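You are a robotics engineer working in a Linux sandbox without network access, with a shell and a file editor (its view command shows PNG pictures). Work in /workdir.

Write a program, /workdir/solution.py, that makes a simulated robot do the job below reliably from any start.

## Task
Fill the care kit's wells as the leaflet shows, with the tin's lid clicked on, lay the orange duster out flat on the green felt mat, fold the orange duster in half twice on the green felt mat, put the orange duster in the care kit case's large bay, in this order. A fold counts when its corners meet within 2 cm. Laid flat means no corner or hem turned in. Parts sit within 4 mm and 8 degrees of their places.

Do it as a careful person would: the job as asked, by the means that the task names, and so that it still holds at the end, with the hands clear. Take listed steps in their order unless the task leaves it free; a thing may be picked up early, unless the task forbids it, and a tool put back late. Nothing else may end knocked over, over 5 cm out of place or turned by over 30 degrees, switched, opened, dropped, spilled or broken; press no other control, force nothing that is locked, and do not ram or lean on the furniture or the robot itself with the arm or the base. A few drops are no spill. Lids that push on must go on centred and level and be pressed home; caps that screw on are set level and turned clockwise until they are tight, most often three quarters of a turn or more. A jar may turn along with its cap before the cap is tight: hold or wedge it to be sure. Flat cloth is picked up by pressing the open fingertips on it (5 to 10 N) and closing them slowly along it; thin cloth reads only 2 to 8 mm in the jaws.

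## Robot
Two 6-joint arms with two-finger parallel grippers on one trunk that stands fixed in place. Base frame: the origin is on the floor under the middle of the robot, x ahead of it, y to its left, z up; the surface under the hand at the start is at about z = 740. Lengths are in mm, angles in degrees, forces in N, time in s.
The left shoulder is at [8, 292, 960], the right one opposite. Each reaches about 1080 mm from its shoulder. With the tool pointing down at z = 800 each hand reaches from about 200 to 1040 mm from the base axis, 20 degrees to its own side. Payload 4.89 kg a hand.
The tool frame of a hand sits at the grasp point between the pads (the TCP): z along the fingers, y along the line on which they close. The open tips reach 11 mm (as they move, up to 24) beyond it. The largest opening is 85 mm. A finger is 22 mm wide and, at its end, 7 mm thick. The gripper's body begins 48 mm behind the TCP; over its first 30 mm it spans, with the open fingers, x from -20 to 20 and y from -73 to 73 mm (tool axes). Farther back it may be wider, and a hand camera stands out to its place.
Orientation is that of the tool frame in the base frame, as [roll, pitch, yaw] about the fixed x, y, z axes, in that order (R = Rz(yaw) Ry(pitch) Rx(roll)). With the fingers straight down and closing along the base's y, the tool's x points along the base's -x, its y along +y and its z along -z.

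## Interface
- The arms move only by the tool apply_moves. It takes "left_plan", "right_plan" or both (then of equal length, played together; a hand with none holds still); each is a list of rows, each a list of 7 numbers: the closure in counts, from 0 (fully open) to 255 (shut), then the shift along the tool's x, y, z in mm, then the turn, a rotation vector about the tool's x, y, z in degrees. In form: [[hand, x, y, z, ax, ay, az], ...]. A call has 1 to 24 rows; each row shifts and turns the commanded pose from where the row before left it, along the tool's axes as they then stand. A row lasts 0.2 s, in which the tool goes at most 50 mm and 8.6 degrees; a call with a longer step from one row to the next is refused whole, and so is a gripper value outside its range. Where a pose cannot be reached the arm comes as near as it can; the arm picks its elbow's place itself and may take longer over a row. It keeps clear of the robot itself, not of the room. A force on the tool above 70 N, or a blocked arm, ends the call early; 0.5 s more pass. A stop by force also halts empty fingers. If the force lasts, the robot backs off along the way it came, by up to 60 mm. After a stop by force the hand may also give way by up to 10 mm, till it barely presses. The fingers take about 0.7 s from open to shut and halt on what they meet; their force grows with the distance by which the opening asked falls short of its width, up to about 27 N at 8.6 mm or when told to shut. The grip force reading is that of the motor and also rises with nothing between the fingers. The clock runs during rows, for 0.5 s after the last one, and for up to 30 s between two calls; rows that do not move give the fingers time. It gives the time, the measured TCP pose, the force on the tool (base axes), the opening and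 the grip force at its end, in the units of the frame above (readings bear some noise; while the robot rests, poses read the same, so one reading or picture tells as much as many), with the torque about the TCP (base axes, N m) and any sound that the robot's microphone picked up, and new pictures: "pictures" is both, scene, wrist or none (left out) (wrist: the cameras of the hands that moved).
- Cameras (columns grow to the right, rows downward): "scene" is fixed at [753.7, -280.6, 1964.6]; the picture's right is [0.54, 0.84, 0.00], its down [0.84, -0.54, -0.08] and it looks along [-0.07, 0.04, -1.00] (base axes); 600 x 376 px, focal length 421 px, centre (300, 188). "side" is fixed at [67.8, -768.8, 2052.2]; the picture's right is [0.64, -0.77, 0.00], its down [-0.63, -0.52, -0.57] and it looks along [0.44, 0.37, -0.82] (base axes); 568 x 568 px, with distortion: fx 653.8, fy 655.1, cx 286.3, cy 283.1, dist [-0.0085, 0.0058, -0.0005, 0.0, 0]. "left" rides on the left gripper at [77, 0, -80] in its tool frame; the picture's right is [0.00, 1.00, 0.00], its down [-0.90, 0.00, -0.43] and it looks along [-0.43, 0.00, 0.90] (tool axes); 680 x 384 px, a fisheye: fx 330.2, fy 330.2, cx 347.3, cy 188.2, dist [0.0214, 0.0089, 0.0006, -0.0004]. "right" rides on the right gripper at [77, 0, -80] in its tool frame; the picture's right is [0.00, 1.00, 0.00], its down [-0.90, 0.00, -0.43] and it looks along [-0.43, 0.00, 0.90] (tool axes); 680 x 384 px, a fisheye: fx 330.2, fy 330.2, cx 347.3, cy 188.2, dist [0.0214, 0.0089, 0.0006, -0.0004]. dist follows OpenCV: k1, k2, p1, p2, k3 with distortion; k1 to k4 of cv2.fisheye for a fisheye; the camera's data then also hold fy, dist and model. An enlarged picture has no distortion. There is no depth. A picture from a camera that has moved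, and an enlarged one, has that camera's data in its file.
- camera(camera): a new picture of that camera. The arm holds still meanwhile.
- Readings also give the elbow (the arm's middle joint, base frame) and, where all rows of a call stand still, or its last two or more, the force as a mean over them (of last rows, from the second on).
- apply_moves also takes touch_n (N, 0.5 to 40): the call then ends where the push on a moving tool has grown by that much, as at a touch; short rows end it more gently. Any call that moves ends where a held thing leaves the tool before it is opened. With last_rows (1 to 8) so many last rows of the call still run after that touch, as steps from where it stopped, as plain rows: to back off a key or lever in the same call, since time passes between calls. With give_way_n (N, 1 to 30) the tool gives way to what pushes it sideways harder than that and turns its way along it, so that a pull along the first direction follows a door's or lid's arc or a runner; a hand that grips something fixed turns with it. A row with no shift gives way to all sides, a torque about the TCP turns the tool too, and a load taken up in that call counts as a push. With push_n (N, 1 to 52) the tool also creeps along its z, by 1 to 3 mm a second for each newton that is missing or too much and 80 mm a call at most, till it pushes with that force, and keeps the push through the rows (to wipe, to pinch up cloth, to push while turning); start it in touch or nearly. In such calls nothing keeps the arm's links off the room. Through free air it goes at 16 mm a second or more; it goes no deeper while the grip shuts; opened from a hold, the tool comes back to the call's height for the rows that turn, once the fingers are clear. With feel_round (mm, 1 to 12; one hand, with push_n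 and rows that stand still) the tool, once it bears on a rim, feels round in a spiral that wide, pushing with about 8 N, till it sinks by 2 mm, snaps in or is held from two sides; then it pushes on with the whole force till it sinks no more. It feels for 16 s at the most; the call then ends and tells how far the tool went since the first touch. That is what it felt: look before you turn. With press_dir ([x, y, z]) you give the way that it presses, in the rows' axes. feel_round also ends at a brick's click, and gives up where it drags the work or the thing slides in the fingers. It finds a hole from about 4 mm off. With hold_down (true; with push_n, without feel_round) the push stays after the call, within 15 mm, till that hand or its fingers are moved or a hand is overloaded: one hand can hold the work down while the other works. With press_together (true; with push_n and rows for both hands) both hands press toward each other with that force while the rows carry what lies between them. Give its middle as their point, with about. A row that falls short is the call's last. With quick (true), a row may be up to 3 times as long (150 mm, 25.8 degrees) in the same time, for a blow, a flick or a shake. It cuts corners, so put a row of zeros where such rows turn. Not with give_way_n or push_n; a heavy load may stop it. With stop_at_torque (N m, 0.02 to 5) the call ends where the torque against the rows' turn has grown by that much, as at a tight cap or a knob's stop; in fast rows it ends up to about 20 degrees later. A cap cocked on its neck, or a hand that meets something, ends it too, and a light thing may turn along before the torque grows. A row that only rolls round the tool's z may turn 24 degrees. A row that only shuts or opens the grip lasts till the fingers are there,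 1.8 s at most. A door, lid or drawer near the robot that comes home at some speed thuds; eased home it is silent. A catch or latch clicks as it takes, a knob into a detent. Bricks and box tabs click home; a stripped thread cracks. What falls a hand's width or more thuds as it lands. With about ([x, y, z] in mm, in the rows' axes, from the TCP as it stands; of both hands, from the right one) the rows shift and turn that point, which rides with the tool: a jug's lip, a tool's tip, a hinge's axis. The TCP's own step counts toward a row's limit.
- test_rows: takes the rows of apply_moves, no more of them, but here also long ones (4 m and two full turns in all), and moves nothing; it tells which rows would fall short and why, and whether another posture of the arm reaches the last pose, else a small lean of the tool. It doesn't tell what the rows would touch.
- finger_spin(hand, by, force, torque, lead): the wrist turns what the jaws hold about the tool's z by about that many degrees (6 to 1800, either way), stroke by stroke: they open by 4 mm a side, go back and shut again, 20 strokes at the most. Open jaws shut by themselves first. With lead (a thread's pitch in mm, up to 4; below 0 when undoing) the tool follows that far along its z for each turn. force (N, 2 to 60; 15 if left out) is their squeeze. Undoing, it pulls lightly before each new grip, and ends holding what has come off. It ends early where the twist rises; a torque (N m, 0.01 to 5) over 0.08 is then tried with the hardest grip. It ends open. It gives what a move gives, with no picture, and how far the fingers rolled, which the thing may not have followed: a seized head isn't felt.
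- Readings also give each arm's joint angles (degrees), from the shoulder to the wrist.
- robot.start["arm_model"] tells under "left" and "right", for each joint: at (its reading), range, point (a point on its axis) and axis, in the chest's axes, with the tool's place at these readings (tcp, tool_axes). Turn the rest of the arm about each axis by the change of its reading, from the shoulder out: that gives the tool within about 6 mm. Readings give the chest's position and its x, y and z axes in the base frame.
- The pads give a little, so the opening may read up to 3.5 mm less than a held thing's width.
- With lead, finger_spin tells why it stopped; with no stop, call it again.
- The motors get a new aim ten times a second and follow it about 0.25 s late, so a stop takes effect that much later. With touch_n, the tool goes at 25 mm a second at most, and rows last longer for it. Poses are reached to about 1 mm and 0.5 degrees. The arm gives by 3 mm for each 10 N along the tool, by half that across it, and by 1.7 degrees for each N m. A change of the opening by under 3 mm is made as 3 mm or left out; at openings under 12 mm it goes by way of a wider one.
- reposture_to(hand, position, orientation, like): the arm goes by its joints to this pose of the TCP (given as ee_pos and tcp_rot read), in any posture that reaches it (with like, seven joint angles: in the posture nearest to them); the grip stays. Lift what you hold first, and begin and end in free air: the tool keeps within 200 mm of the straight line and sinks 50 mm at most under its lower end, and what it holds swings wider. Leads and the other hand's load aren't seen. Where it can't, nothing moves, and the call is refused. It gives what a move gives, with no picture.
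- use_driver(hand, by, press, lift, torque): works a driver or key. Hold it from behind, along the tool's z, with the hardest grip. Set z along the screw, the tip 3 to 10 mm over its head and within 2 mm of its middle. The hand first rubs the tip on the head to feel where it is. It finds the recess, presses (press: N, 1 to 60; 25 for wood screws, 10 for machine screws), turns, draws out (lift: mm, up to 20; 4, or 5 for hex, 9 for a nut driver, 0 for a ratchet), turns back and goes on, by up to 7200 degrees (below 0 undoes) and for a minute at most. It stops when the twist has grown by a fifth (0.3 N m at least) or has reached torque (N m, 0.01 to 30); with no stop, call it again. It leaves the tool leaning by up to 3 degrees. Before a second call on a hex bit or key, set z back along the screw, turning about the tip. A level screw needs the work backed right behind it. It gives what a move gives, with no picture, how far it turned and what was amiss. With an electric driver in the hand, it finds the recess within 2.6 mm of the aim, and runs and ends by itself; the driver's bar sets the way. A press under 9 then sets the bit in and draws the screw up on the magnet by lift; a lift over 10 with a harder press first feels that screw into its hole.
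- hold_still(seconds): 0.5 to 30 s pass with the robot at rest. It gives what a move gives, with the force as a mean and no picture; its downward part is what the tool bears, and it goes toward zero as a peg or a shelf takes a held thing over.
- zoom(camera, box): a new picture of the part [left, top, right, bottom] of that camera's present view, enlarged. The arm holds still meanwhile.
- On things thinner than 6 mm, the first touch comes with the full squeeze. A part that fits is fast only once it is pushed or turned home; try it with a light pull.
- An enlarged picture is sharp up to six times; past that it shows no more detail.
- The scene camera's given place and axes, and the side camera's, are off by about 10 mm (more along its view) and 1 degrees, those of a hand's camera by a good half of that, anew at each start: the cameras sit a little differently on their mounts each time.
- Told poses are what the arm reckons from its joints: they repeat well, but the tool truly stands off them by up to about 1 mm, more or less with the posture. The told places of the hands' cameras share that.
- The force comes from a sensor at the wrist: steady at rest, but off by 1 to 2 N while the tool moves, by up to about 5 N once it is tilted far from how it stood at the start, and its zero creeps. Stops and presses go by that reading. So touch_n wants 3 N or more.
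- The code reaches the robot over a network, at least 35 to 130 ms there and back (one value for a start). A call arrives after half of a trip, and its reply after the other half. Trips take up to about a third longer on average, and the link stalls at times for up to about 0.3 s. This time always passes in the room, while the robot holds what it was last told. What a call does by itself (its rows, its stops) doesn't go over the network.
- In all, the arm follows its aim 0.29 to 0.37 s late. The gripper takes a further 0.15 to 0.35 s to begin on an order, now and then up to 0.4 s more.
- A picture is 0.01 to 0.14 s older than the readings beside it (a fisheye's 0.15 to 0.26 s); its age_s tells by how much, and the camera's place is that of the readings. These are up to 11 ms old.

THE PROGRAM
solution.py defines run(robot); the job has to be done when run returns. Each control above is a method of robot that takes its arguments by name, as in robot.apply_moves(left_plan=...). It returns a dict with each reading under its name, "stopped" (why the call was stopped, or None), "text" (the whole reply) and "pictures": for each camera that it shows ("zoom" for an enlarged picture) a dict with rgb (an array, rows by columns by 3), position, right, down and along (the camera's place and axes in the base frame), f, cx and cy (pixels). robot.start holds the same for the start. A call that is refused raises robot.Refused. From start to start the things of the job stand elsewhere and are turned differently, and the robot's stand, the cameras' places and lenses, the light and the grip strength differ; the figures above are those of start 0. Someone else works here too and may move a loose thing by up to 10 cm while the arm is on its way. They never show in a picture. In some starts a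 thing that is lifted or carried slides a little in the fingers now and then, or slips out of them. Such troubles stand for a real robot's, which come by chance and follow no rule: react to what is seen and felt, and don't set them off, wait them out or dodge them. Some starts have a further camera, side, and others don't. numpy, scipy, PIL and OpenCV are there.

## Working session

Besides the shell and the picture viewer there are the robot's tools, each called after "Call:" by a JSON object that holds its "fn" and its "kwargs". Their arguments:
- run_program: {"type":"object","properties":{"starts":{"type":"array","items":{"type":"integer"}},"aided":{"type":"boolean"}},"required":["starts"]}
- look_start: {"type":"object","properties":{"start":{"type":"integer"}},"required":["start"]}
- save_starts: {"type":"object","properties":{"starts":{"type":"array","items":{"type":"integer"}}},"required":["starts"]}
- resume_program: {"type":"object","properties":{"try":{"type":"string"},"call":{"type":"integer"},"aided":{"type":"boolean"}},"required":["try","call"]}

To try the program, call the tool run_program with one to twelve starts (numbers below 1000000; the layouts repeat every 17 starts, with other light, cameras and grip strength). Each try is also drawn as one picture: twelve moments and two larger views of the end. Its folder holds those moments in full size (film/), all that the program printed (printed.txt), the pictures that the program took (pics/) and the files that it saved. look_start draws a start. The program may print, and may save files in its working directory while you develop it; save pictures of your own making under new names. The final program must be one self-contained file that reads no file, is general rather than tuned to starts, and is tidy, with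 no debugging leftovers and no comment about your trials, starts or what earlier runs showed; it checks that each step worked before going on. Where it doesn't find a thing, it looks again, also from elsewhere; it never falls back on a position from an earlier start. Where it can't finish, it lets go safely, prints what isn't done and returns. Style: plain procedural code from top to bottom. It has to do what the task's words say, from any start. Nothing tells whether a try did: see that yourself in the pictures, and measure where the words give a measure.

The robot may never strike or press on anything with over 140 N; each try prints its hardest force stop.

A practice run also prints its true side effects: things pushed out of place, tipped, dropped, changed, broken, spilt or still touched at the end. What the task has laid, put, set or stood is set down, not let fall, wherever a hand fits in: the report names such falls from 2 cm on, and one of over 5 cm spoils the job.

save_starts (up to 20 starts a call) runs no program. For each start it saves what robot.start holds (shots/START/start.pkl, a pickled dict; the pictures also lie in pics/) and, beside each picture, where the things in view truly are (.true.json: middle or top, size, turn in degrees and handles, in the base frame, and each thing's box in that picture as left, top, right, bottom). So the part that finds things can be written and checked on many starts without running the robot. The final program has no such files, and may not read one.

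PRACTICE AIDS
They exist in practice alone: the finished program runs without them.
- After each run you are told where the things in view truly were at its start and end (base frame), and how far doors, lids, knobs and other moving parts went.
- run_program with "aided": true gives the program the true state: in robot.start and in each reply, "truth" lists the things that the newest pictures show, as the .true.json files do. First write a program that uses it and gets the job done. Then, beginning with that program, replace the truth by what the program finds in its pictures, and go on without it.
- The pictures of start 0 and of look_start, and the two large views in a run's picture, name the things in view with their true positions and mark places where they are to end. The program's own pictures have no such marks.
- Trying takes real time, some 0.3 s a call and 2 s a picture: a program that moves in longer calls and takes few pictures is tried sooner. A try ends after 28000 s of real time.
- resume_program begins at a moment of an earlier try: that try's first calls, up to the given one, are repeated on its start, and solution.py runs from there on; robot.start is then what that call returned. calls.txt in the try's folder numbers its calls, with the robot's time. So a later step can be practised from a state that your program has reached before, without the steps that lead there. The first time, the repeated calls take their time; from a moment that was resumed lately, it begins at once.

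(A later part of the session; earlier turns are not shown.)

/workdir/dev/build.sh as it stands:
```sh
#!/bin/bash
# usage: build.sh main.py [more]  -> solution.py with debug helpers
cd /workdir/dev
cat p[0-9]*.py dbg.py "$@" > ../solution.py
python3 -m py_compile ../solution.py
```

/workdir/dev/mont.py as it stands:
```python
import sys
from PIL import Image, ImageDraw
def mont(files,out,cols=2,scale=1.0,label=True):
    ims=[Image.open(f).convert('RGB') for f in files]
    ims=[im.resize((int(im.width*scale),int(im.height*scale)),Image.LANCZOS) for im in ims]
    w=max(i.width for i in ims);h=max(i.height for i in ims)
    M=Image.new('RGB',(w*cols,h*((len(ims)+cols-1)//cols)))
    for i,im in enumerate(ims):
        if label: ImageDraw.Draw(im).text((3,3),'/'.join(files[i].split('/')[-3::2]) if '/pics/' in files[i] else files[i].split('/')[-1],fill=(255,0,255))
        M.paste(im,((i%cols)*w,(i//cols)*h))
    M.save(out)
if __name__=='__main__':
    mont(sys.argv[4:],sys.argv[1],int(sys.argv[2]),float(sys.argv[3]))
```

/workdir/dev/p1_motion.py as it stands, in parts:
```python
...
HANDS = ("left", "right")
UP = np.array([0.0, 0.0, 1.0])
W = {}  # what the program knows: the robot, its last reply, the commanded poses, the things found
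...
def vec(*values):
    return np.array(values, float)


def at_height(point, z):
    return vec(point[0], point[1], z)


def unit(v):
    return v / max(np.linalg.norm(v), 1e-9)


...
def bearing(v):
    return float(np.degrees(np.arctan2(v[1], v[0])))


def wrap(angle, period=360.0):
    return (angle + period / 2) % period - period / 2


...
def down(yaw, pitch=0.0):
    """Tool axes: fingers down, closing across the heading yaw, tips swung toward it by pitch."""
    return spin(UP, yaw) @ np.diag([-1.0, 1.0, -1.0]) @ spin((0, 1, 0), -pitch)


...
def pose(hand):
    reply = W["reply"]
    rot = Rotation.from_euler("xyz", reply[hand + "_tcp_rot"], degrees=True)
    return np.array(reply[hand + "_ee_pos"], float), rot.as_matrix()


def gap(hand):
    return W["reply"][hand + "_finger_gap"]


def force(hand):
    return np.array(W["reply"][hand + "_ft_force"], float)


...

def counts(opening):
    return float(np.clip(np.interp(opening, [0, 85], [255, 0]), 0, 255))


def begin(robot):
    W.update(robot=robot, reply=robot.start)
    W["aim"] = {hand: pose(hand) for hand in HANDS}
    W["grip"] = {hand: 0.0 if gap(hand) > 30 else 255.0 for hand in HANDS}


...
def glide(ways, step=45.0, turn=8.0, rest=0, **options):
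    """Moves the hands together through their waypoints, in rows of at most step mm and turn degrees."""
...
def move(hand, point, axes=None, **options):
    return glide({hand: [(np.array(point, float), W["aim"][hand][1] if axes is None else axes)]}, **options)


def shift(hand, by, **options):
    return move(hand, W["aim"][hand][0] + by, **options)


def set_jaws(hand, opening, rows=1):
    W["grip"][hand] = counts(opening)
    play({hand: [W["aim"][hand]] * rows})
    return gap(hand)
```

View /workdir/pics/m2.png

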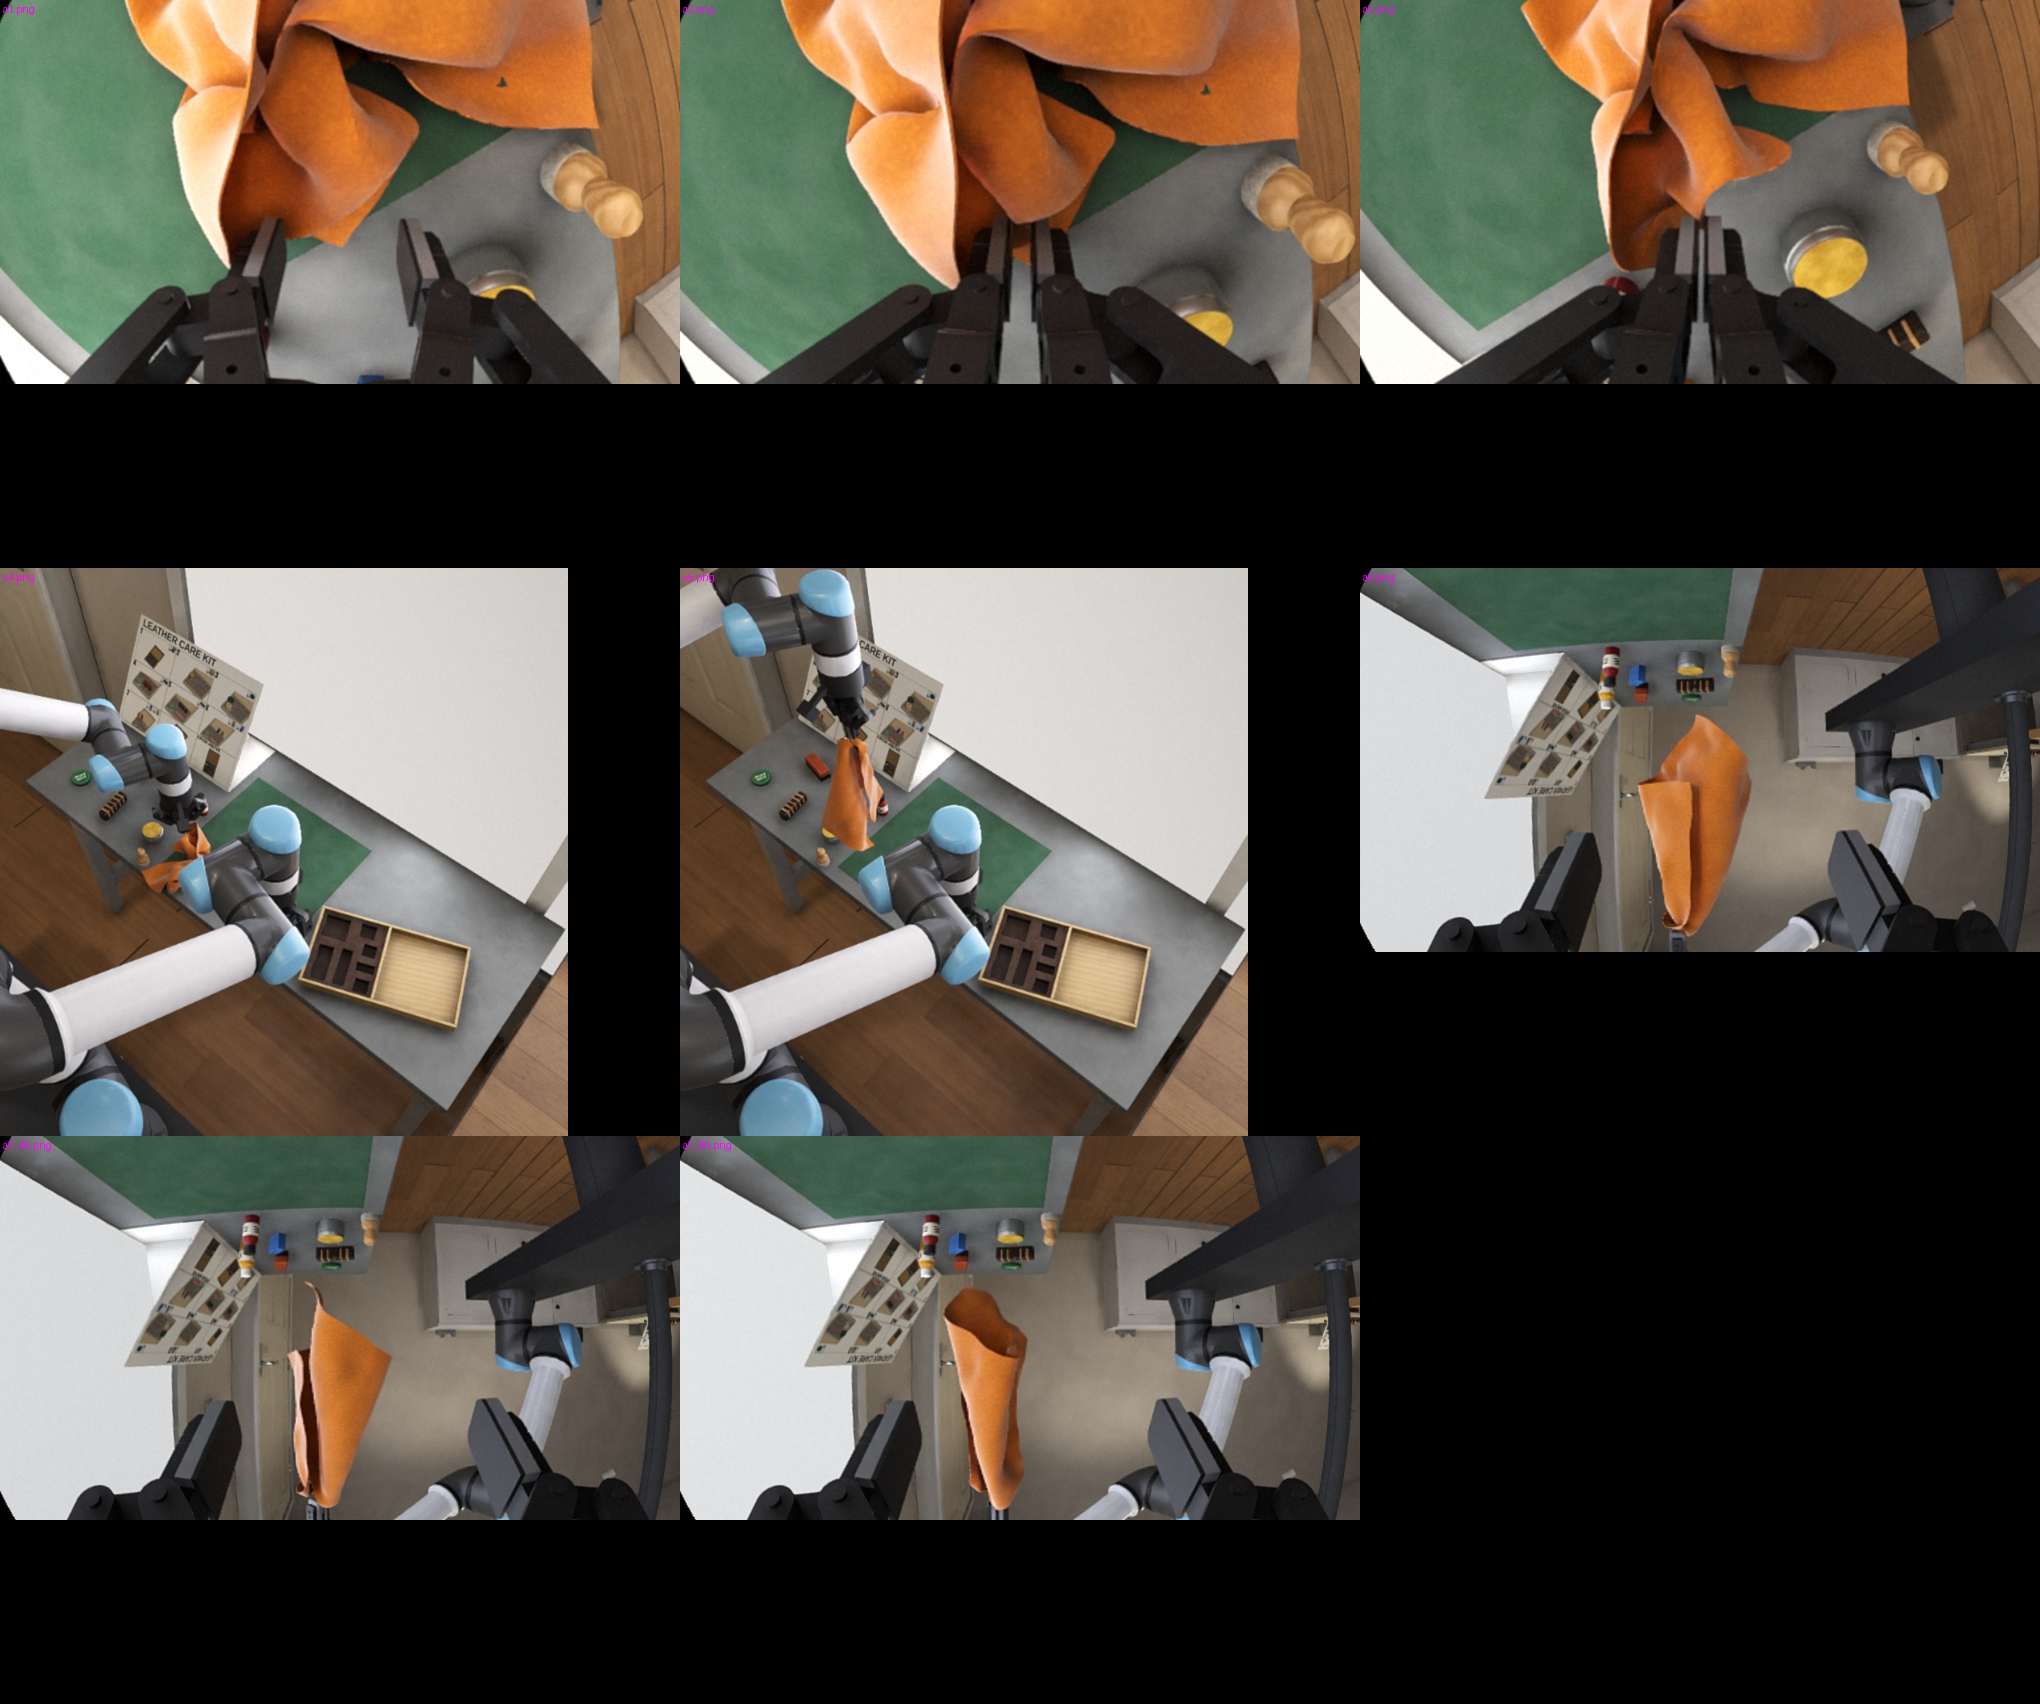

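```bash
cd /workdir; python3 -c "
import pickle,numpy as np
for s in range(17):
    d=pickle.load(open(f'shots/{s}/start.pkl','rb'))
    print(s,[(c,np.round(p['position']).tolist(),np.round(p['along'],2).tolist(),round(p['f']),p.get('model')) for c,p in d['pictures'].items() if c in('scene','side')], d['pictures']['left']['cx'],d['pictures']['left']['dist'])
"
python3 - <<'EOF'
import re
s=open('/workdir/dev/p1_motion.py').read()
s=s.replace('''def counts(opening):
    return float(np.clip(np.interp(opening, [0, 85], [255, 0]), 0, 255))
''','''def counts(opening):
    return float(np.interp(opening, [0, 4, 18.5, 32.4, 45.2, 58.4, 72.4, 85], [255, 241, 200, 160, 120, 80, 40, 0]))


def tip_length(opening):
    """How far the fingertips reach beyond the TCP at this opening."""
    return float(np.interp(opening, [18, 32, 45, 58, 72, 85], [24, 23.1, 21.5, 19, 15.2, 10.6]))
''')
open('/workdir/dev/p1_motion.py','w').write(s)
EOF
cat > dev/p2_camera.py <<'EOF'


# ---------------------------------------------------------------- cameras

def take(camera, box=None):
    """A new picture, or an enlarged part of the camera's view."""
    if box is None:
        picture = W["robot"].camera(camera=camera)["pictures"][camera]
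    else:
        picture = W["robot"].zoom(camera=camera, box=[int(round(side)) for side in box])["pictures"]["zoom"]
    return dict(picture, camera=camera)


def frame(picture, mount=None):
    """The camera's place and axes (as columns), corrected by what is known of its mount."""
    if mount is None:
        mount = W.get("mount", {}).get(picture["camera"], np.zeros(6))
    axes = np.column_stack([picture["right"], picture["down"], picture["along"]])
    return picture["position"] + axes @ mount[:3], axes @ Rotation.from_rotvec(mount[3:], degrees=True).as_matrix()


def lens(picture, radius):
    """Distorted radius for a ray's angle off the axis (fisheye) or its tangent (other lenses)."""
    k = picture.get("dist")
    if k is None:
        return radius
    r2 = radius * radius
    if picture["model"] == "fisheye":
        return radius * (1 + r2 * (k[0] + r2 * (k[1] + r2 * (k[2] + r2 * k[3]))))
    return radius * (1 + r2 * (k[0] + r2 * (k[1] + r2 * k[4])))


def project(picture, points, mount=None):
    """Pixel positions of points given in the base frame."""
    place, axes = frame(picture, mount)
    local = (np.asarray(points, float) - place) @ axes
    across = np.maximum(np.hypot(local[..., 0], local[..., 1]), 1e-9)
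    if picture.get("model") == "fisheye":
        radius = np.arctan2(across, local[..., 2])
    else:
        radius = np.minimum(across / np.maximum(local[..., 2], 1e-3), 3.0)
    scale = lens(picture, radius) / across
    return np.stack([picture["cx"] + picture["f"] * scale * local[..., 0],
                     picture["cy"] + picture.get("fy", picture["f"]) * scale * local[..., 1]], -1)


def rays(picture, pixels):
    """The camera's place and the unit directions in which it sees these pixels."""
    place, axes = frame(picture)
    pixels = np.asarray(pixels, float)
    x = (pixels[..., 0] - picture["cx"]) / picture["f"]
    y = (pixels[..., 1] - picture["cy"]) / picture.get("fy", picture["f"])
    seen = np.maximum(np.hypot(x, y), 1e-9)
    radius = seen.copy()
    for _ in range(6):
        radius = radius * seen / lens(picture, radius)
    angle = radius if picture.get("model") == "fisheye" else np.arctan(radius)
    local = np.stack([np.sin(angle) * x / seen, np.sin(angle) * y / seen, np.cos(angle)], -1)
    return place, local @ axes.T


def on_level(picture, pixels, z):
    place, directions = rays(picture, pixels)
    return place + directions * ((z - place[2]) / np.minimum(directions[..., 2:], -1e-3))


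def grid(centre, half, cell):
    """Level points around the centre; rows run along x and columns along y."""
    half = np.broadcast_to(half, 2)
    x, y = (np.arange(-h, h + cell / 2, cell) for h in half)
    return np.stack(np.broadcast_arrays(centre[0] + x[:, None], centre[1] + y[None, :], centre[2]), -1)


def sample(image, pixels):
    pixels = pixels.astype(np.float32)
    return cv2.remap(image, pixels[..., 0], pixels[..., 1], cv2.INTER_LINEAR, borderMode=cv2.BORDER_CONSTANT)


def enlarge(camera, centre, half):
    """An enlarged picture of the level square around the centre."""
    whole = W["wide"][camera] if camera not in HANDS else None
    pixels = project(whole, grid(centre, half, 2 * half).reshape(-1, 3))
    rows, columns = whole["rgb"].shape[:2]
    low, high = np.maximum(pixels.min(0), 0), np.minimum(pixels.max(0), (columns, rows))
    return take(camera, [*low, *high])
EOF
cat > dev/dbg.py <<'EOF'


# ---- debug helpers
import time, pickle, json
from PIL import Image
T0=time.time()
class Spy:
    def __init__(s,robot): s.r=robot; s.start=robot.start; s.Refused=robot.Refused; s.n=0; keep(robot.start)
    def __getattr__(s,name):
        f=getattr(s.r,name)
        def g(**k):
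            r=f(**k); s.n+=1; keep(r); return r
        return g
def truth(name): return W['truth'][name]
def keep(r):
    for t in r.get('truth') or []: W.setdefault('truth',{})[t['name']]=t
def dbegin(robot):
    begin(Spy(robot))
    W['wide']={c:dict(p,camera=c) for c,p in robot.start['pictures'].items() if c not in HANDS and c!='zoom'}
    if 'scene' not in W['wide']: W['wide']['scene']=take('scene')
    if 'side' not in W['wide']: W['wide']['side']=take('side')
def save(tag,im):
    W['nsave']=W.get('nsave',0)+1
    Image.fromarray(im).save(f"d{W['nsave']:02d}_{tag}.png")
def snap(cam,tag,box=None):
    p=take(cam,box); save(tag,p['rgb']); return p
def topview(tag,cam='scene',half=260):
    c=np.array(truth('green felt mat')['top'])
    p=enlarge(cam,c,half)
    if cam!='scene': save(tag,p['rgb']); return p
    im=sample(p['rgb'],project(p,grid(c,half,1.25)))[::-1,::-1].copy()
    t=truth('orange duster')
    for i,k in enumerate(t['own_corners']):
        q=on_level(p,project(p,k),c[2])
        u,v=(half-(q[1]-c[1]))/1.25,(half-(q[0]-c[0]))/1.25
        cv2.putText(im,str(i),(int(u)-4,int(v)+4),0,0.4,(0,0,255),1)
    save(tag,im); return p
def st(tag=''):
    r=W['reply']
    print(f"[{time.time()-T0:.0f}s/{r['clock']} #{W['robot'].n}] {tag}", (r['stopped'] or '')[:60], *[f"{h[0]}: {np.round(pose(h)[0],1)} gap {gap(h)} F {force(h)}" for h in HANDS], flush=True)
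def cl(tag=''):
    t=truth('orange duster'); c=np.array(t['own_corners'])
    print('   cloth',tag,c.astype(int).tolist(),'open',t['lies_open'],'top',t['top_z'],'sides',np.round(np.linalg.norm(c-np.roll(c,-1,0),axis=1)),flush=True)
    return c
EOF
cat > dev/xc.py <<'EOF'
def pinch(h,p,yaw,opening=40,push=6,z=744,tag='pinch'):
    W['grip'][h]=counts(opening)
    az=bearing(at_height(p,0)-vec(60,420 if h=='left' else -420,0))
    yaw=az+wrap(yaw-az,180)
    glide({h:[(at_height(p,max(840,pose(h)[0][2]-100)),down(yaw)),(at_height(p,z+tip_length(opening)+8),down(yaw))]})
    move(h,at_height(p,z+tip_length(opening)-8),step=3,touch_n=4)
    rows=[]
    for o in np.linspace(opening,0,6)[1:]: rows.append([counts(o),0,0,0,0,0,0])
    W['reply']=W['robot'].apply_moves(**{h+'_plan':rows},push_n=push)
    W['grip'][h]=255; W['aim'][h]=pose(h); st(tag)
def park(h):
    m=np.array(truth('green felt mat')['top'])
    move(h,(min(m[0]-150,600),m[1]+(400 if h=='left' else -400),1000),down(0))
EOF
cat > dev/x2.py <<'EOF'
def run(robot):
    dbegin(robot)
    m=np.array(truth('green felt mat')['top'])
    t=truth('orange duster'); park('left')
    h='right'
    pinch(h,np.array(t['centre']),0,60,z=750)
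    p=pose(h)[0]
    move(h,at_height(p,1130),step=40); st('up')
    for k in range(3):
        take('scene'); c=cl('hang')
        L=pose(h)[0][2]-c[:,2].min()
        d=unit(vec(-1,-1,0)) if k%2==0 else unit(vec(-1,1,0))
        a=m-d*150
        move(h,at_height(a,742+L+15),step=40,rest=2)
        n=L-30
        glide({h:[(at_height(a+d*n*s,742+L+15-(L-15)*s),W['aim'][h][1]) for s in (0.5,1)]},step=30); st('laid')
        set_jaws(h,50); shift(h,UP*80); park(h)
        topview('laid'); c=cl('laid')
        if k==2: break
        cen=np.array(truth('orange duster')['centre'])
        i=np.argmin(c@d); u=unit(at_height(cen-c[i],0))
        pinch(h,c[i]+u*25,bearing(u),30)
        shift(h,UP*30,step=15); snap(h,'held')
        move(h,at_height(m+vec(-60,0,0),1170),down(0),step=40,rest=2); st('up')
        topview('hang','side')
EOF
dev/build.sh xc.py x2.py
```

```text
0 [('scene', [754.0, -281.0, 1965.0], [-0.07, 0.04, -1.0], 421, None), ('side', [68.0, -769.0, 2052.0], [0.44, 0.37, -0.82], 654, 'radial')] 347.3 [ 0.0214  0.0089  0.0006 -0.0004]
1 [('scene', [258.0, -167.0, 1926.0], [0.17, 0.15, -0.97], 478, None), ('side', [11.0, 761.0, 1542.0], [0.53, -0.55, -0.64], 564, 'radial')] 347.3 [ 0.0214  0.0089  0.0006 -0.0004]
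2 [('scene', [641.0, 56.0, 1949.0], [0.04, -0.11, -0.99], 333, None), ('side', [366.0, 894.0, 1197.0], [0.35, -0.86, -0.38], 583, 'radial')] 347.3 [ 0.0214  0.0089  0.0006 -0.0004]
3 [('scene', [276.0, -120.0, 1864.0], [0.31, -0.03, -0.95], 472, None), ('side', [909.0, -859.0, 1640.0], [-0.28, 0.51, -0.81], 491, 'radial')] 347.3 [ 0.0214  0.0089  0.0006 -0.0004]
4 [('scene', [1028.0, -346.0, 1953.0], [-0.16, 0.14, -0.98], 328, None), ('side', [592.0, 695.0, 1532.0], [0.28, -0.69, -0.67], 514, 'radial')] 347.3 [ 0.0214  0.0089  0.0006 -0.0004]
5 [('scene', [711.0, -177.0, 1974.0], [-0.07, 0.08, -0.99], 306, None), ('side', [94.0, 795.0, 1890.0], [0.45, -0.54, -0.71], 673, 'radial')] 347.3 [ 0.0214  0.0089  0.0006 -0.0004]
6 [('scene', [369.0, -28.0, 1952.0], [0.21, -0.02, -0.98], 507, None), ('side', [174.0, 788.0, 1421.0], [0.47, -0.63, -0.62], 496, 'radial')] 347.3 [ 0.0214  0.0089  0.0006 -0.0004]
7 [('scene', [979.0, 252.0, 1935.0], [-0.13, -0.23, -0.96], 316, None), ('side', [282.0, -672.0, 1675.0], [0.49, 0.48, -0.73], 454, 'radial')] 347.3 [ 0.0214  0.0089  0.0006 -0.0004]
8 [('scene', [319.0, -265.0, 1879.0], [0.35, 0.21, -0.91], 434, None), ('side', [52.0, -709.0, 1419.0], [0.59, 0.59, -0.55], 451, 'radial')] 347.3 [ 0.0214  0.0089  0.0006 -0.0004]
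9 [('scene', [914.0, -134.0, 1981.0], [-0.21, -0.05, -0.98], 459, None), ('side', [467.0, 690.0, 1481.0], [0.36, -0.7, -0.61], 580, 'radial')] 347.3 [ 0.0214  0.0089  0.0006 -0.0004]
10 [('scene', [304.0, -176.0, 1930.0], [0.36, 0.11, -0.93], 489, None), ('side', [816.0, 728.0, 1584.0], [-0.22, -0.64, -0.74], 491, 'radial')] 347.3 [ 0.0214  0.0089  0.0006 -0.0004]
11 [('scene', [576.0, -417.0, 1923.0], [-0.0, 0.26, -0.97], 328, None), ('side', [-547.0, 1327.0, 2317.0], [0.51, -0.59, -0.62], 752, 'radial')] 347.3 [ 0.0214  0.0089  0.0006 -0.0004]
12 [('scene', [864.0, 225.0, 1939.0], [-0.08, -0.16, -0.98], 299, None), ('side', [369.0, 1161.0, 1588.0], [0.33, -0.78, -0.53], 752, 'radial')] 347.3 [ 0.0214  0.0089  0.0006 -0.0004]
13 [('scene', [826.0, 53.0, 1958.0], [0.03, -0.08, -1.0], 287, None), ('side', [261.0, -621.0, 2047.0], [0.44, 0.4, -0.8], 668, 'radial')] 347.3 [ 0.0214  0.0089  0.0006 -0.0004]
14 [('scene', [840.0, 132.0, 1907.0], [-0.11, -0.19, -0.98], 326, None), ('side', [-8.0, 961.0, 2126.0], [0.41, -0.59, -0.7], 752, 'radial')] 347.3 [ 0.0214  0.0089  0.0006 -0.0004]
15 [('scene', [759.0, -583.0, 2260.0], [-0.11, 0.27, -0.96], 386, None), ('side', [-60.0, 1030.0, 2204.0], [0.36, -0.56, -0.74], 752, 'radial')] 347.3 [ 0.0214  0.0089  0.0006 -0.0004]
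16 [('scene', [813.0, -361.0, 1874.0], [-0.09, 0.25, -0.96], 308, None), ('side', [121.0, -814.0, 1441.0], [0.57, 0.57, -0.6], 588, 'radial')] 347.3 [ 0.0214  0.0089  0.0006 -0.0004]
```

Call:
{"fn": "run_program", "kwargs": {"starts": [0,1,6], "aided": true}}

```text
start 0: the program ran to its end; ended at 77 s after 40 calls; force stops 0; side effects: none; picture: runs/005_start0/film.png
truly, at the start (base frame, mm): care kit case middle [669.0, -566.0, 753.0], turned -158.0 degrees; beeswax tin middle [591.0, 77.0, 755.0], turned -142.0 degrees; buffing brush middle [717.0, 266.0, 755.0], turned 78.0 degrees; leather oil bottle middle [770.0, 163.0, 778.0], turned 174.0 degrees; leather dye bottle middle [726.0, 36.0, 774.0], turned 170.0 degrees; wool dauber middle [523.0, 41.0, 766.0], turned -99.0 degrees; edge slicker middle [587.0, 217.0, 754.0], turned 8.0 degrees; suede eraser middle [699.0, 134.0, 757.0], turned -40.0 degrees; beeswax tin lid middle [600.0, 359.0, 744.0], turned -20.0 degrees; orange duster middle [583.0, -67.0, 758.0], its own corners [[502.0, 25.0, 749.0], [565.0, -72.0, 744.0], [556.0, -124.0, 743.0], [638.0, 12.0, 742.0]], 27% lying open; green felt mat top [720.0, -180.0, 742.0], turned -90.0 degrees; care kit case's large bay top [698.0, -639.0, 746.0], turned -158.0 degrees; kit leaflet middle [909.0, 240.0, 873.0], turned -90.0 degrees
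truly, at the end (base frame, mm): care kit case middle [669.0, -566.0, 753.0], turned -158.0 degrees; beeswax tin middle [591.0, 77.0, 755.0], turned -142.0 degrees; buffing brush middle [717.0, 266.0, 755.0], turned 78.0 degrees; leather oil bottle middle [770.0, 163.0, 778.0], turned 174.0 degrees; leather dye bottle middle [726.0, 36.0, 774.0], turned 170.0 degrees; wool dauber middle [523.0, 41.0, 766.0], turned -99.0 degrees; edge slicker middle [587.0, 217.0, 754.0], turned 8.0 degrees; suede eraser middle [699.0, 134.0, 757.0], turned -40.0 degrees; beeswax tin lid middle [600.0, 359.0, 744.0], turned -20.0 degrees; orange duster middle [727.0, -173.0, 754.0], its own corners [[845.0, -192.0, 767.0], [835.0, -303.0, 743.0], [692.0, -147.0, 743.0], [644.0, -105.0, 743.0]], 48% lying open; green felt mat top [720.0, -180.0, 742.0], turned -90.0 degrees; care kit case's large bay top [698.0, -639.0, 746.0], turned -158.0 degrees; kit leaflet middle [909.0, 240.0, 873.0], turned -90.0 degrees
[28s/9.4 #4] pinch  l: [569.3 219.9 999.9] gap 85.2 F [-0.2 -0.1 -0.1] r: [584.  -67.9 770. ] gap 8.8 F [ 0.1 -2.   7.3]
[42s/11.9 #5] up  l: [569.5 220.  999.7] gap 85.2 F [-0.4 -0.2 -0.3] r: [ 582.2  -69.8 1127.1] gap 7.2 F [-0.6 -0.8  0. ]
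   cloth hang [[575, -16, 1041], [501, -84, 1010], [546, -96, 1062], [643, -30, 1022]] open 0.18 top 1143.0 sides [105.  70. 124.  72.]
[66s/16.7 #8] laid  l: [569.4 219.9 999.8] gap 85.2 F [ 0.4  0.3 -0.1] r: [ 763.9 -134.2  771.5] gap 7.2 F [1.1 1.2 4.6]
   cloth laid [[785, -41, 744], [737, -95, 743], [762, -133, 743], [849, -59, 743]] open 0.21 top 795.0 sides [ 72.  45. 114.  66.]
[114s/35.5 #15] pinch  l: [569.3 219.8 999.8] gap 85.2 F [-0.3  0.1 -0.6] r: [831.4 -77.  768. ] gap 2.0 F [ 0.  -0.4  5.8]
[132s/40.0 #18] up  l: [569.5 219.7 999.7] gap 85.2 F [-0.2 -0.2 -0.5] r: [ 661.2 -180.1 1168.5] gap 1.6 F [-0.9  0.  -0.5]
   cloth hang [[722, -168, 881], [665, -215, 832], [664, -139, 961], [714, -208, 1137]] open 0.13 top 1155.0 sides [ 89. 150. 196. 259.]
[152s/46.5 #22] laid  l: [569.5 219.8 999.7] gap 85.2 F [-0.1  0.  -0.2] r: [609.4 -70.3 770.4] gap 1.6 F [-0.6 -0.3  0.6]
   cloth laid [[845, -192, 768], [834, -300, 743], [692, -147, 743], [644, -105, 743]] open 0.48 top 789.0 sides [111. 209.  64. 220.]
[173s/60.7 #29] pinch  l: [569.3 219.8 999.7] gap 85.2 F [-0.1  0.  -0.3] r: [ 818.5 -282.1  766.8] gap 0.0 F [-0.4  1.4  5.7]
[180s/65.3 #32] up  l: [569.4 219.7 999.7] gap 85.2 F [-0.1 -0.2 -0.4] r: [ 658.1 -179.8 1166.8] gap 0.0 F [-0.4  0.   0. ]
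   cloth hang [[845, -192, 767], [835, -303, 743], [692, -147, 743], [644, -105, 743]] open 0.48 top 788.0 sides [114. 212.  64. 220.]
[187s/72.0 #36] laid  l: [569.4 219.7 999.7] gap 85.2 F [-0.5 -0.2 -0.3] r: [ 546.2 -352.1  772.6] gap 0.0 F [-0.4  0.5  0.4]
   cloth laid [[845, -192, 767], [835, -303, 743], [692, -147, 743], [644, -105, 743]] open 0.48 top 788.0 sides [114. 212.  64. 220.]

start 1: the program ran to its end; ended at 76 s after 40 calls; force stops 0; side effects: none; picture: runs/005_start1/film.png
truly, at the start (base frame, mm): care kit case middle [504.0, -375.0, 753.0], turned -80.0 degrees; beeswax tin middle [352.0, 307.0, 755.0], turned 73.0 degrees; buffing brush middle [552.0, 398.0, 755.0], turned 89.0 degrees; leather oil bottle middle [423.0, 470.0, 778.0], turned 130.0 degrees; leather dye bottle middle [456.0, 396.0, 774.0], turned 175.0 degrees; wool dauber middle [551.0, 510.0, 766.0], turned 27.0 degrees; edge slicker middle [428.0, 300.0, 754.0], turned -105.0 degrees; suede eraser middle [517.0, 286.0, 757.0], turned -114.0 degrees; beeswax tin lid middle [389.0, 397.0, 744.0], turned -103.0 degrees; orange duster middle [450.0, 80.0, 762.0], its own corners [[369.0, 92.0, 751.0], [445.0, 73.0, 742.0], [427.0, 10.0, 743.0], [480.0, 162.0, 743.0]], 22% lying open; green felt mat top [520.0, 20.0, 742.0], turned -90.0 degrees; care kit case's large bay top [581.0, -361.0, 746.0], turned -80.0 degrees; kit leaflet middle [709.0, 440.0, 873.0], turned -90.0 degrees
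truly, at the end (base frame, mm): care kit case middle [504.0, -375.0, 753.0], turned -80.0 degrees; beeswax tin middle [352.0, 307.0, 755.0], turned 73.0 degrees; buffing brush middle [552.0, 398.0, 755.0], turned 89.0 degrees; leather oil bottle middle [423.0, 470.0, 778.0], turned 130.0 degrees; leather dye bottle middle [456.0, 396.0, 774.0], turned 175.0 degrees; wool dauber middle [551.0, 510.0, 766.0], turned 27.0 degrees; edge slicker middle [428.0, 300.0, 754.0], turned -105.0 degrees; suede eraser middle [517.0, 286.0, 757.0], turned -114.0 degrees; beeswax tin lid middle [389.0, 397.0, 744.0], turned -103.0 degrees; orange duster middle [521.0, -3.0, 753.0], its own corners [[648.0, 117.0, 743.0], [550.0, -20.0, 742.0], [395.0, -117.0, 743.0], [530.0, 58.0, 762.0]], 37% lying open; green felt mat top [520.0, 20.0, 742.0], turned -90.0 degrees; care kit case's large bay top [581.0, -361.0, 746.0], turned -80.0 degrees; kit leaflet middle [709.0, 440.0, 873.0], turned -90.0 degrees
[34s/11.3 #4] pinch  l: [ 370.   419.8 1000. ] gap 85.1 F [-0.4 -0.5  0.7] r: [450.8  80.4 769.8] gap 3.6 F [1.6 1.1 6.2]
[49s/14.0 #5] up  l: [370.1 419.8 999.9] gap 85.1 F [-0.3 -0.6  0.5] r: [ 450.8   80.5 1127.5] gap 3.6 F [ 0.2 -0.4 -0.9]
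   cloth hang [[364, 85, 1089], [437, 72, 1076], [427, 29, 1073], [464, 136, 1054]] open 0.16 top 1148.0 sides [ 75.  44. 115. 118.]
[71s/18.5 #8] laid  l: [ 370.   419.8 1000. ] gap 85.1 F [-0.1 -0.6  0.3] r: [595.2  96.1 770.4] gap 3.6 F [1.5 1.  2.5]
   cloth laid [[515, 90, 746], [589, 104, 743], [607, 17, 747], [602, 175, 744]] open 0.2 top 790.0 sides [ 75.  89. 158. 122.]
[99s/33.0 #15] pinch  l: [ 370.   419.8 1000. ] gap 85.1 F [-0.3  0.3 -0.4] r: [599.5 150.9 768.1] gap 0.0 F [2.5 0.  4.8]
[106s/37.6 #18] up  l: [ 370.   419.8 1000. ] gap 85.1 F [0.1 0.  0.3] r: [ 463.5   20.3 1168.4] gap 0.0 F [ 0.2 -0.2 -0.4]
   cloth hang [[515, 90, 746], [589, 105, 743], [609, 17, 747], [600, 177, 743]] open 0.2 top 789.0 sides [ 76.  90. 160. 122.]
[114s/44.8 #22] laid  l: [ 370.  420. 1000.] gap 85.1 F [ 0.1  0.1 -0.2] r: [344.8 193.5 771.2] gap 0.0 F [ 0.7  0.  -0.2]
   cloth laid [[515, 90, 746], [589, 105, 743], [609, 17, 747], [600, 177, 743]] open 0.2 top 789.0 sides [ 76.  90. 160. 122.]
[138s/58.9 #29] pinch  l: [ 369.9  419.8 1000. ] gap 85.1 F [ 0.  -0.1 -0.4] r: [603.7  41.5 767.6] gap 1.6 F [0.6 0.9 6.1]
[159s/63.9 #32] up  l: [ 370.   419.8 1000. ] gap 85.1 F [-0.3  0.  -0.5] r: [ 460.2   20.8 1166.7] gap 1.6 F [ 0.6  0.  -0.7]
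   cloth hang [[518, 36, 826], [436, -53, 925], [442, 21, 1152], [464, 65, 973]] open 0.1 top 1165.0 sides [156. 239. 186. 159.]
[182s/70.5 #36] laid  l: [ 370.   419.9 1000. ] gap 85.1 F [-1.  -0.5 -0.4] r: [407.3 -92.3 769.5] gap 1.6 F [0.7 1.7 2.4]
   cloth laid [[648, 117, 743], [550, -20, 742], [395, -117, 743], [530, 58, 762]] open 0.37 top 782.0 sides [168. 183. 222. 133.]

start 6: the program ran to its end; ended at 93 s after 40 calls; force stops 0; side effects: none; picture: runs/005_start6/film.png
truly, at the start (base frame, mm): care kit case middle [666.0, -409.0, 753.0], turned 151.0 degrees; beeswax tin middle [493.0, 214.0, 755.0], turned -152.0 degrees; buffing brush middle [574.0, 486.0, 755.0], turned -136.0 degrees; leather oil bottle middle [526.0, 390.0, 778.0], turned 140.0 degrees; leather dye bottle middle [719.0, 200.0, 774.0], turned -83.0 degrees; wool dauber middle [680.0, 492.0, 766.0], turned 30.0 degrees; edge slicker middle [624.0, 395.0, 754.0], turned 4.0 degrees; suede eraser middle [689.0, 282.0, 757.0], turned 60.0 degrees; beeswax tin lid middle [616.0, 201.0, 744.0], turned 155.0 degrees; orange duster middle [554.0, 57.0, 760.0], its own corners [[465.0, 90.0, 750.0], [535.0, 50.0, 743.0], [570.0, -26.0, 755.0], [595.0, 135.0, 743.0]], 28% lying open; green felt mat top [670.0, -30.0, 742.0], turned -90.0 degrees; care kit case's large bay top [629.0, -478.0, 746.0], turned 151.0 degrees; kit leaflet middle [857.0, 382.0, 873.0], turned -90.0 degrees
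truly, at the end (base frame, mm): care kit case middle [666.0, -409.0, 753.0], turned 151.0 degrees; beeswax tin middle [493.0, 214.0, 755.0], turned -152.0 degrees; buffing brush middle [574.0, 486.0, 755.0], turned -136.0 degrees; leather oil bottle middle [526.0, 390.0, 778.0], turned 140.0 degrees; leather dye bottle middle [719.0, 200.0, 774.0], turned -83.0 degrees; wool dauber middle [680.0, 492.0, 766.0], turned 30.0 degrees; edge slicker middle [624.0, 395.0, 754.0], turned 4.0 degrees; suede eraser middle [689.0, 282.0, 757.0], turned 60.0 degrees; beeswax tin lid middle [616.0, 201.0, 744.0], turned 155.0 degrees; orange duster middle [692.0, -18.0, 758.0], its own corners [[552.0, -39.0, 743.0], [781.0, 33.0, 743.0], [797.0, -13.0, 743.0], [686.0, 10.0, 760.0]], 24% lying open; green felt mat top [670.0, -30.0, 742.0], turned -90.0 degrees; care kit case's large bay top [629.0, -478.0, 746.0], turned 151.0 degrees; kit leaflet middle [857.0, 382.0, 873.0], turned -90.0 degrees
[41s/15.6 #4] pinch  l: [519.6 369.5 999.8] gap 85.1 F [-0.3 -0.6  0. ] r: [554.7  57.3 768.9] gap 5.9 F [-0.9 -1.2  6.4]
[54s/18.3 #5] up  l: [519.7 369.5 999.7] gap 85.1 F [ 0.  -0.4  0. ] r: [ 554.3   58.1 1127.4] gap 4.0 F [-0.2 -0.2 -0.6]
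   cloth hang [[495, 124, 1092], [526, 78, 1072], [534, 53, 1033], [572, 98, 1022]] open 0.18 top 1161.0 sides [ 59.  47.  60. 107.]
[74s/22.9 #8] laid  l: [519.7 369.4 999.7] gap 85.1 F [ 0.2 -0.4  0. ] r: [722.4  22.6 771.3] gap 4.0 F [1.8 1.6 5.1]
   cloth laid [[679, 122, 755], [706, 38, 743], [733, 18, 743], [762, 106, 743]] open 0.25 top 808.0 sides [89. 34. 93. 85.]
[111s/42.9 #15] pinch  l: [519.6 369.5 999.7] gap 85.1 F [-0.3 -0.1  0. ] r: [752.1  81.3 767.4] gap 0.0 F [ 1.6 -0.9  5.5]
[118s/47.5 #18] up  l: [519.7 369.5 999.6] gap 85.1 F [-0.1 -0.2  0.4] r: [ 612.2  -29.7 1168.5] gap 0.0 F [0.2 0.1 0.2]
   cloth hang [[679, 122, 756], [706, 38, 743], [733, 18, 742], [757, 109, 743]] open 0.25 top 807.0 sides [89. 34. 94. 80.]
[126s/54.6 #22] laid  l: [519.7 369.5 999.6] gap 85.1 F [ 0.2 -0.5  0.3] r: [495.2 144.5 770.6] gap 0.0 F [-0.3  0.   0.1]
   cloth laid [[679, 122, 756], [706, 38, 743], [733, 18, 742], [757, 109, 743]] open 0.25 top 807.0 sides [89. 34. 94. 80.]
[178s/75.2 #29] pinch  l: [519.6 369.5 999.7] gap 85.1 F [ 0.  -0.1  0. ] r: [717.7  39.7 771. ] gap 7.6 F [0.5 1.7 6.3]
[199s/80.2 #32] up  l: [519.7 369.4 999.7] gap 85.1 F [-0.2 -0.4  0.3] r: [ 610.7  -31.1 1167.6] gap 2.3 F [ 0.  -0.2 -0.1]
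   cloth hang [[568, 30, 1116], [619, -56, 936], [681, -63, 970], [601, -28, 1066]] open 0.15 top 1169.0 sides [206.  71. 130.  83.]
[227s/86.0 #36] laid  l: [519.7 369.5 999.7] gap 85.1 F [-0.3 -0.3  0.3] r: [633.1 -67.2 771.1] gap 2.3 F [1.3 1.4 3.6]
   cloth laid [[552, -39, 743], [781, 33, 743], [797, -13, 743], [686, 10, 760]] open 0.24 top 790.0 sides [240.  49. 115. 144.]
```

```bash
cd /workdir; python3 dev/mont.py pics/m2.png 5 0.9 runs/005_start0/d0[147]*.png runs/005_start0/d0[25]*.png runs/005_start1/d0[147]*.png runs/005_start1/d0[25]*.png  runs/005_start6/d0[147]*.png runs/005_start6/d0[25]*.png; python3 - <<'EOF'
from PIL import Image
import glob
M=Image.new('RGB',(417*3+680*1,417*3))
for j,s in enumerate((0,1,6)):
    fs=sorted(glob.glob(f'/workdir/runs/005_start{s}/d*.png'))
    for i,k in enumerate((0,3,6)): M.paste(Image.open(fs[k]),(417*i,417*j))
    M.paste(Image.open(fs[4 if s==0 else 1]),(417*3,417*j))
M.save('/workdir/pics/m2.png')
EOF
ls -la --time-style=full-iso runs/005_start*/printed.txt runs/005_start*/solution.py
```

```text
-rw-r--r-- 1 agent agent  1922 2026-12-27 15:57:14.060631396 +0000 runs/005_start0/printed.txt
-rw-r--r-- 1 agent agent 12249 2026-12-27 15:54:01.707584387 +0000 runs/005_start0/solution.py
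-rw-r--r-- 1 agent agent  1886 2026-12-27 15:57:18.968631603 +0000 runs/005_start1/printed.txt
-rw-r--r-- 1 agent agent 12249 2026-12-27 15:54:05.864348150 +0000 runs/005_start1/solution.py
-rw-r--r-- 1 agent agent  1865 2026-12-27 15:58:09.036633715 +0000 runs/005_start6/printed.txt
-rw-r--r-- 1 agent agent 12249 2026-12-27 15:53:59.514852828 +0000 runs/005_start6/solution.py
```

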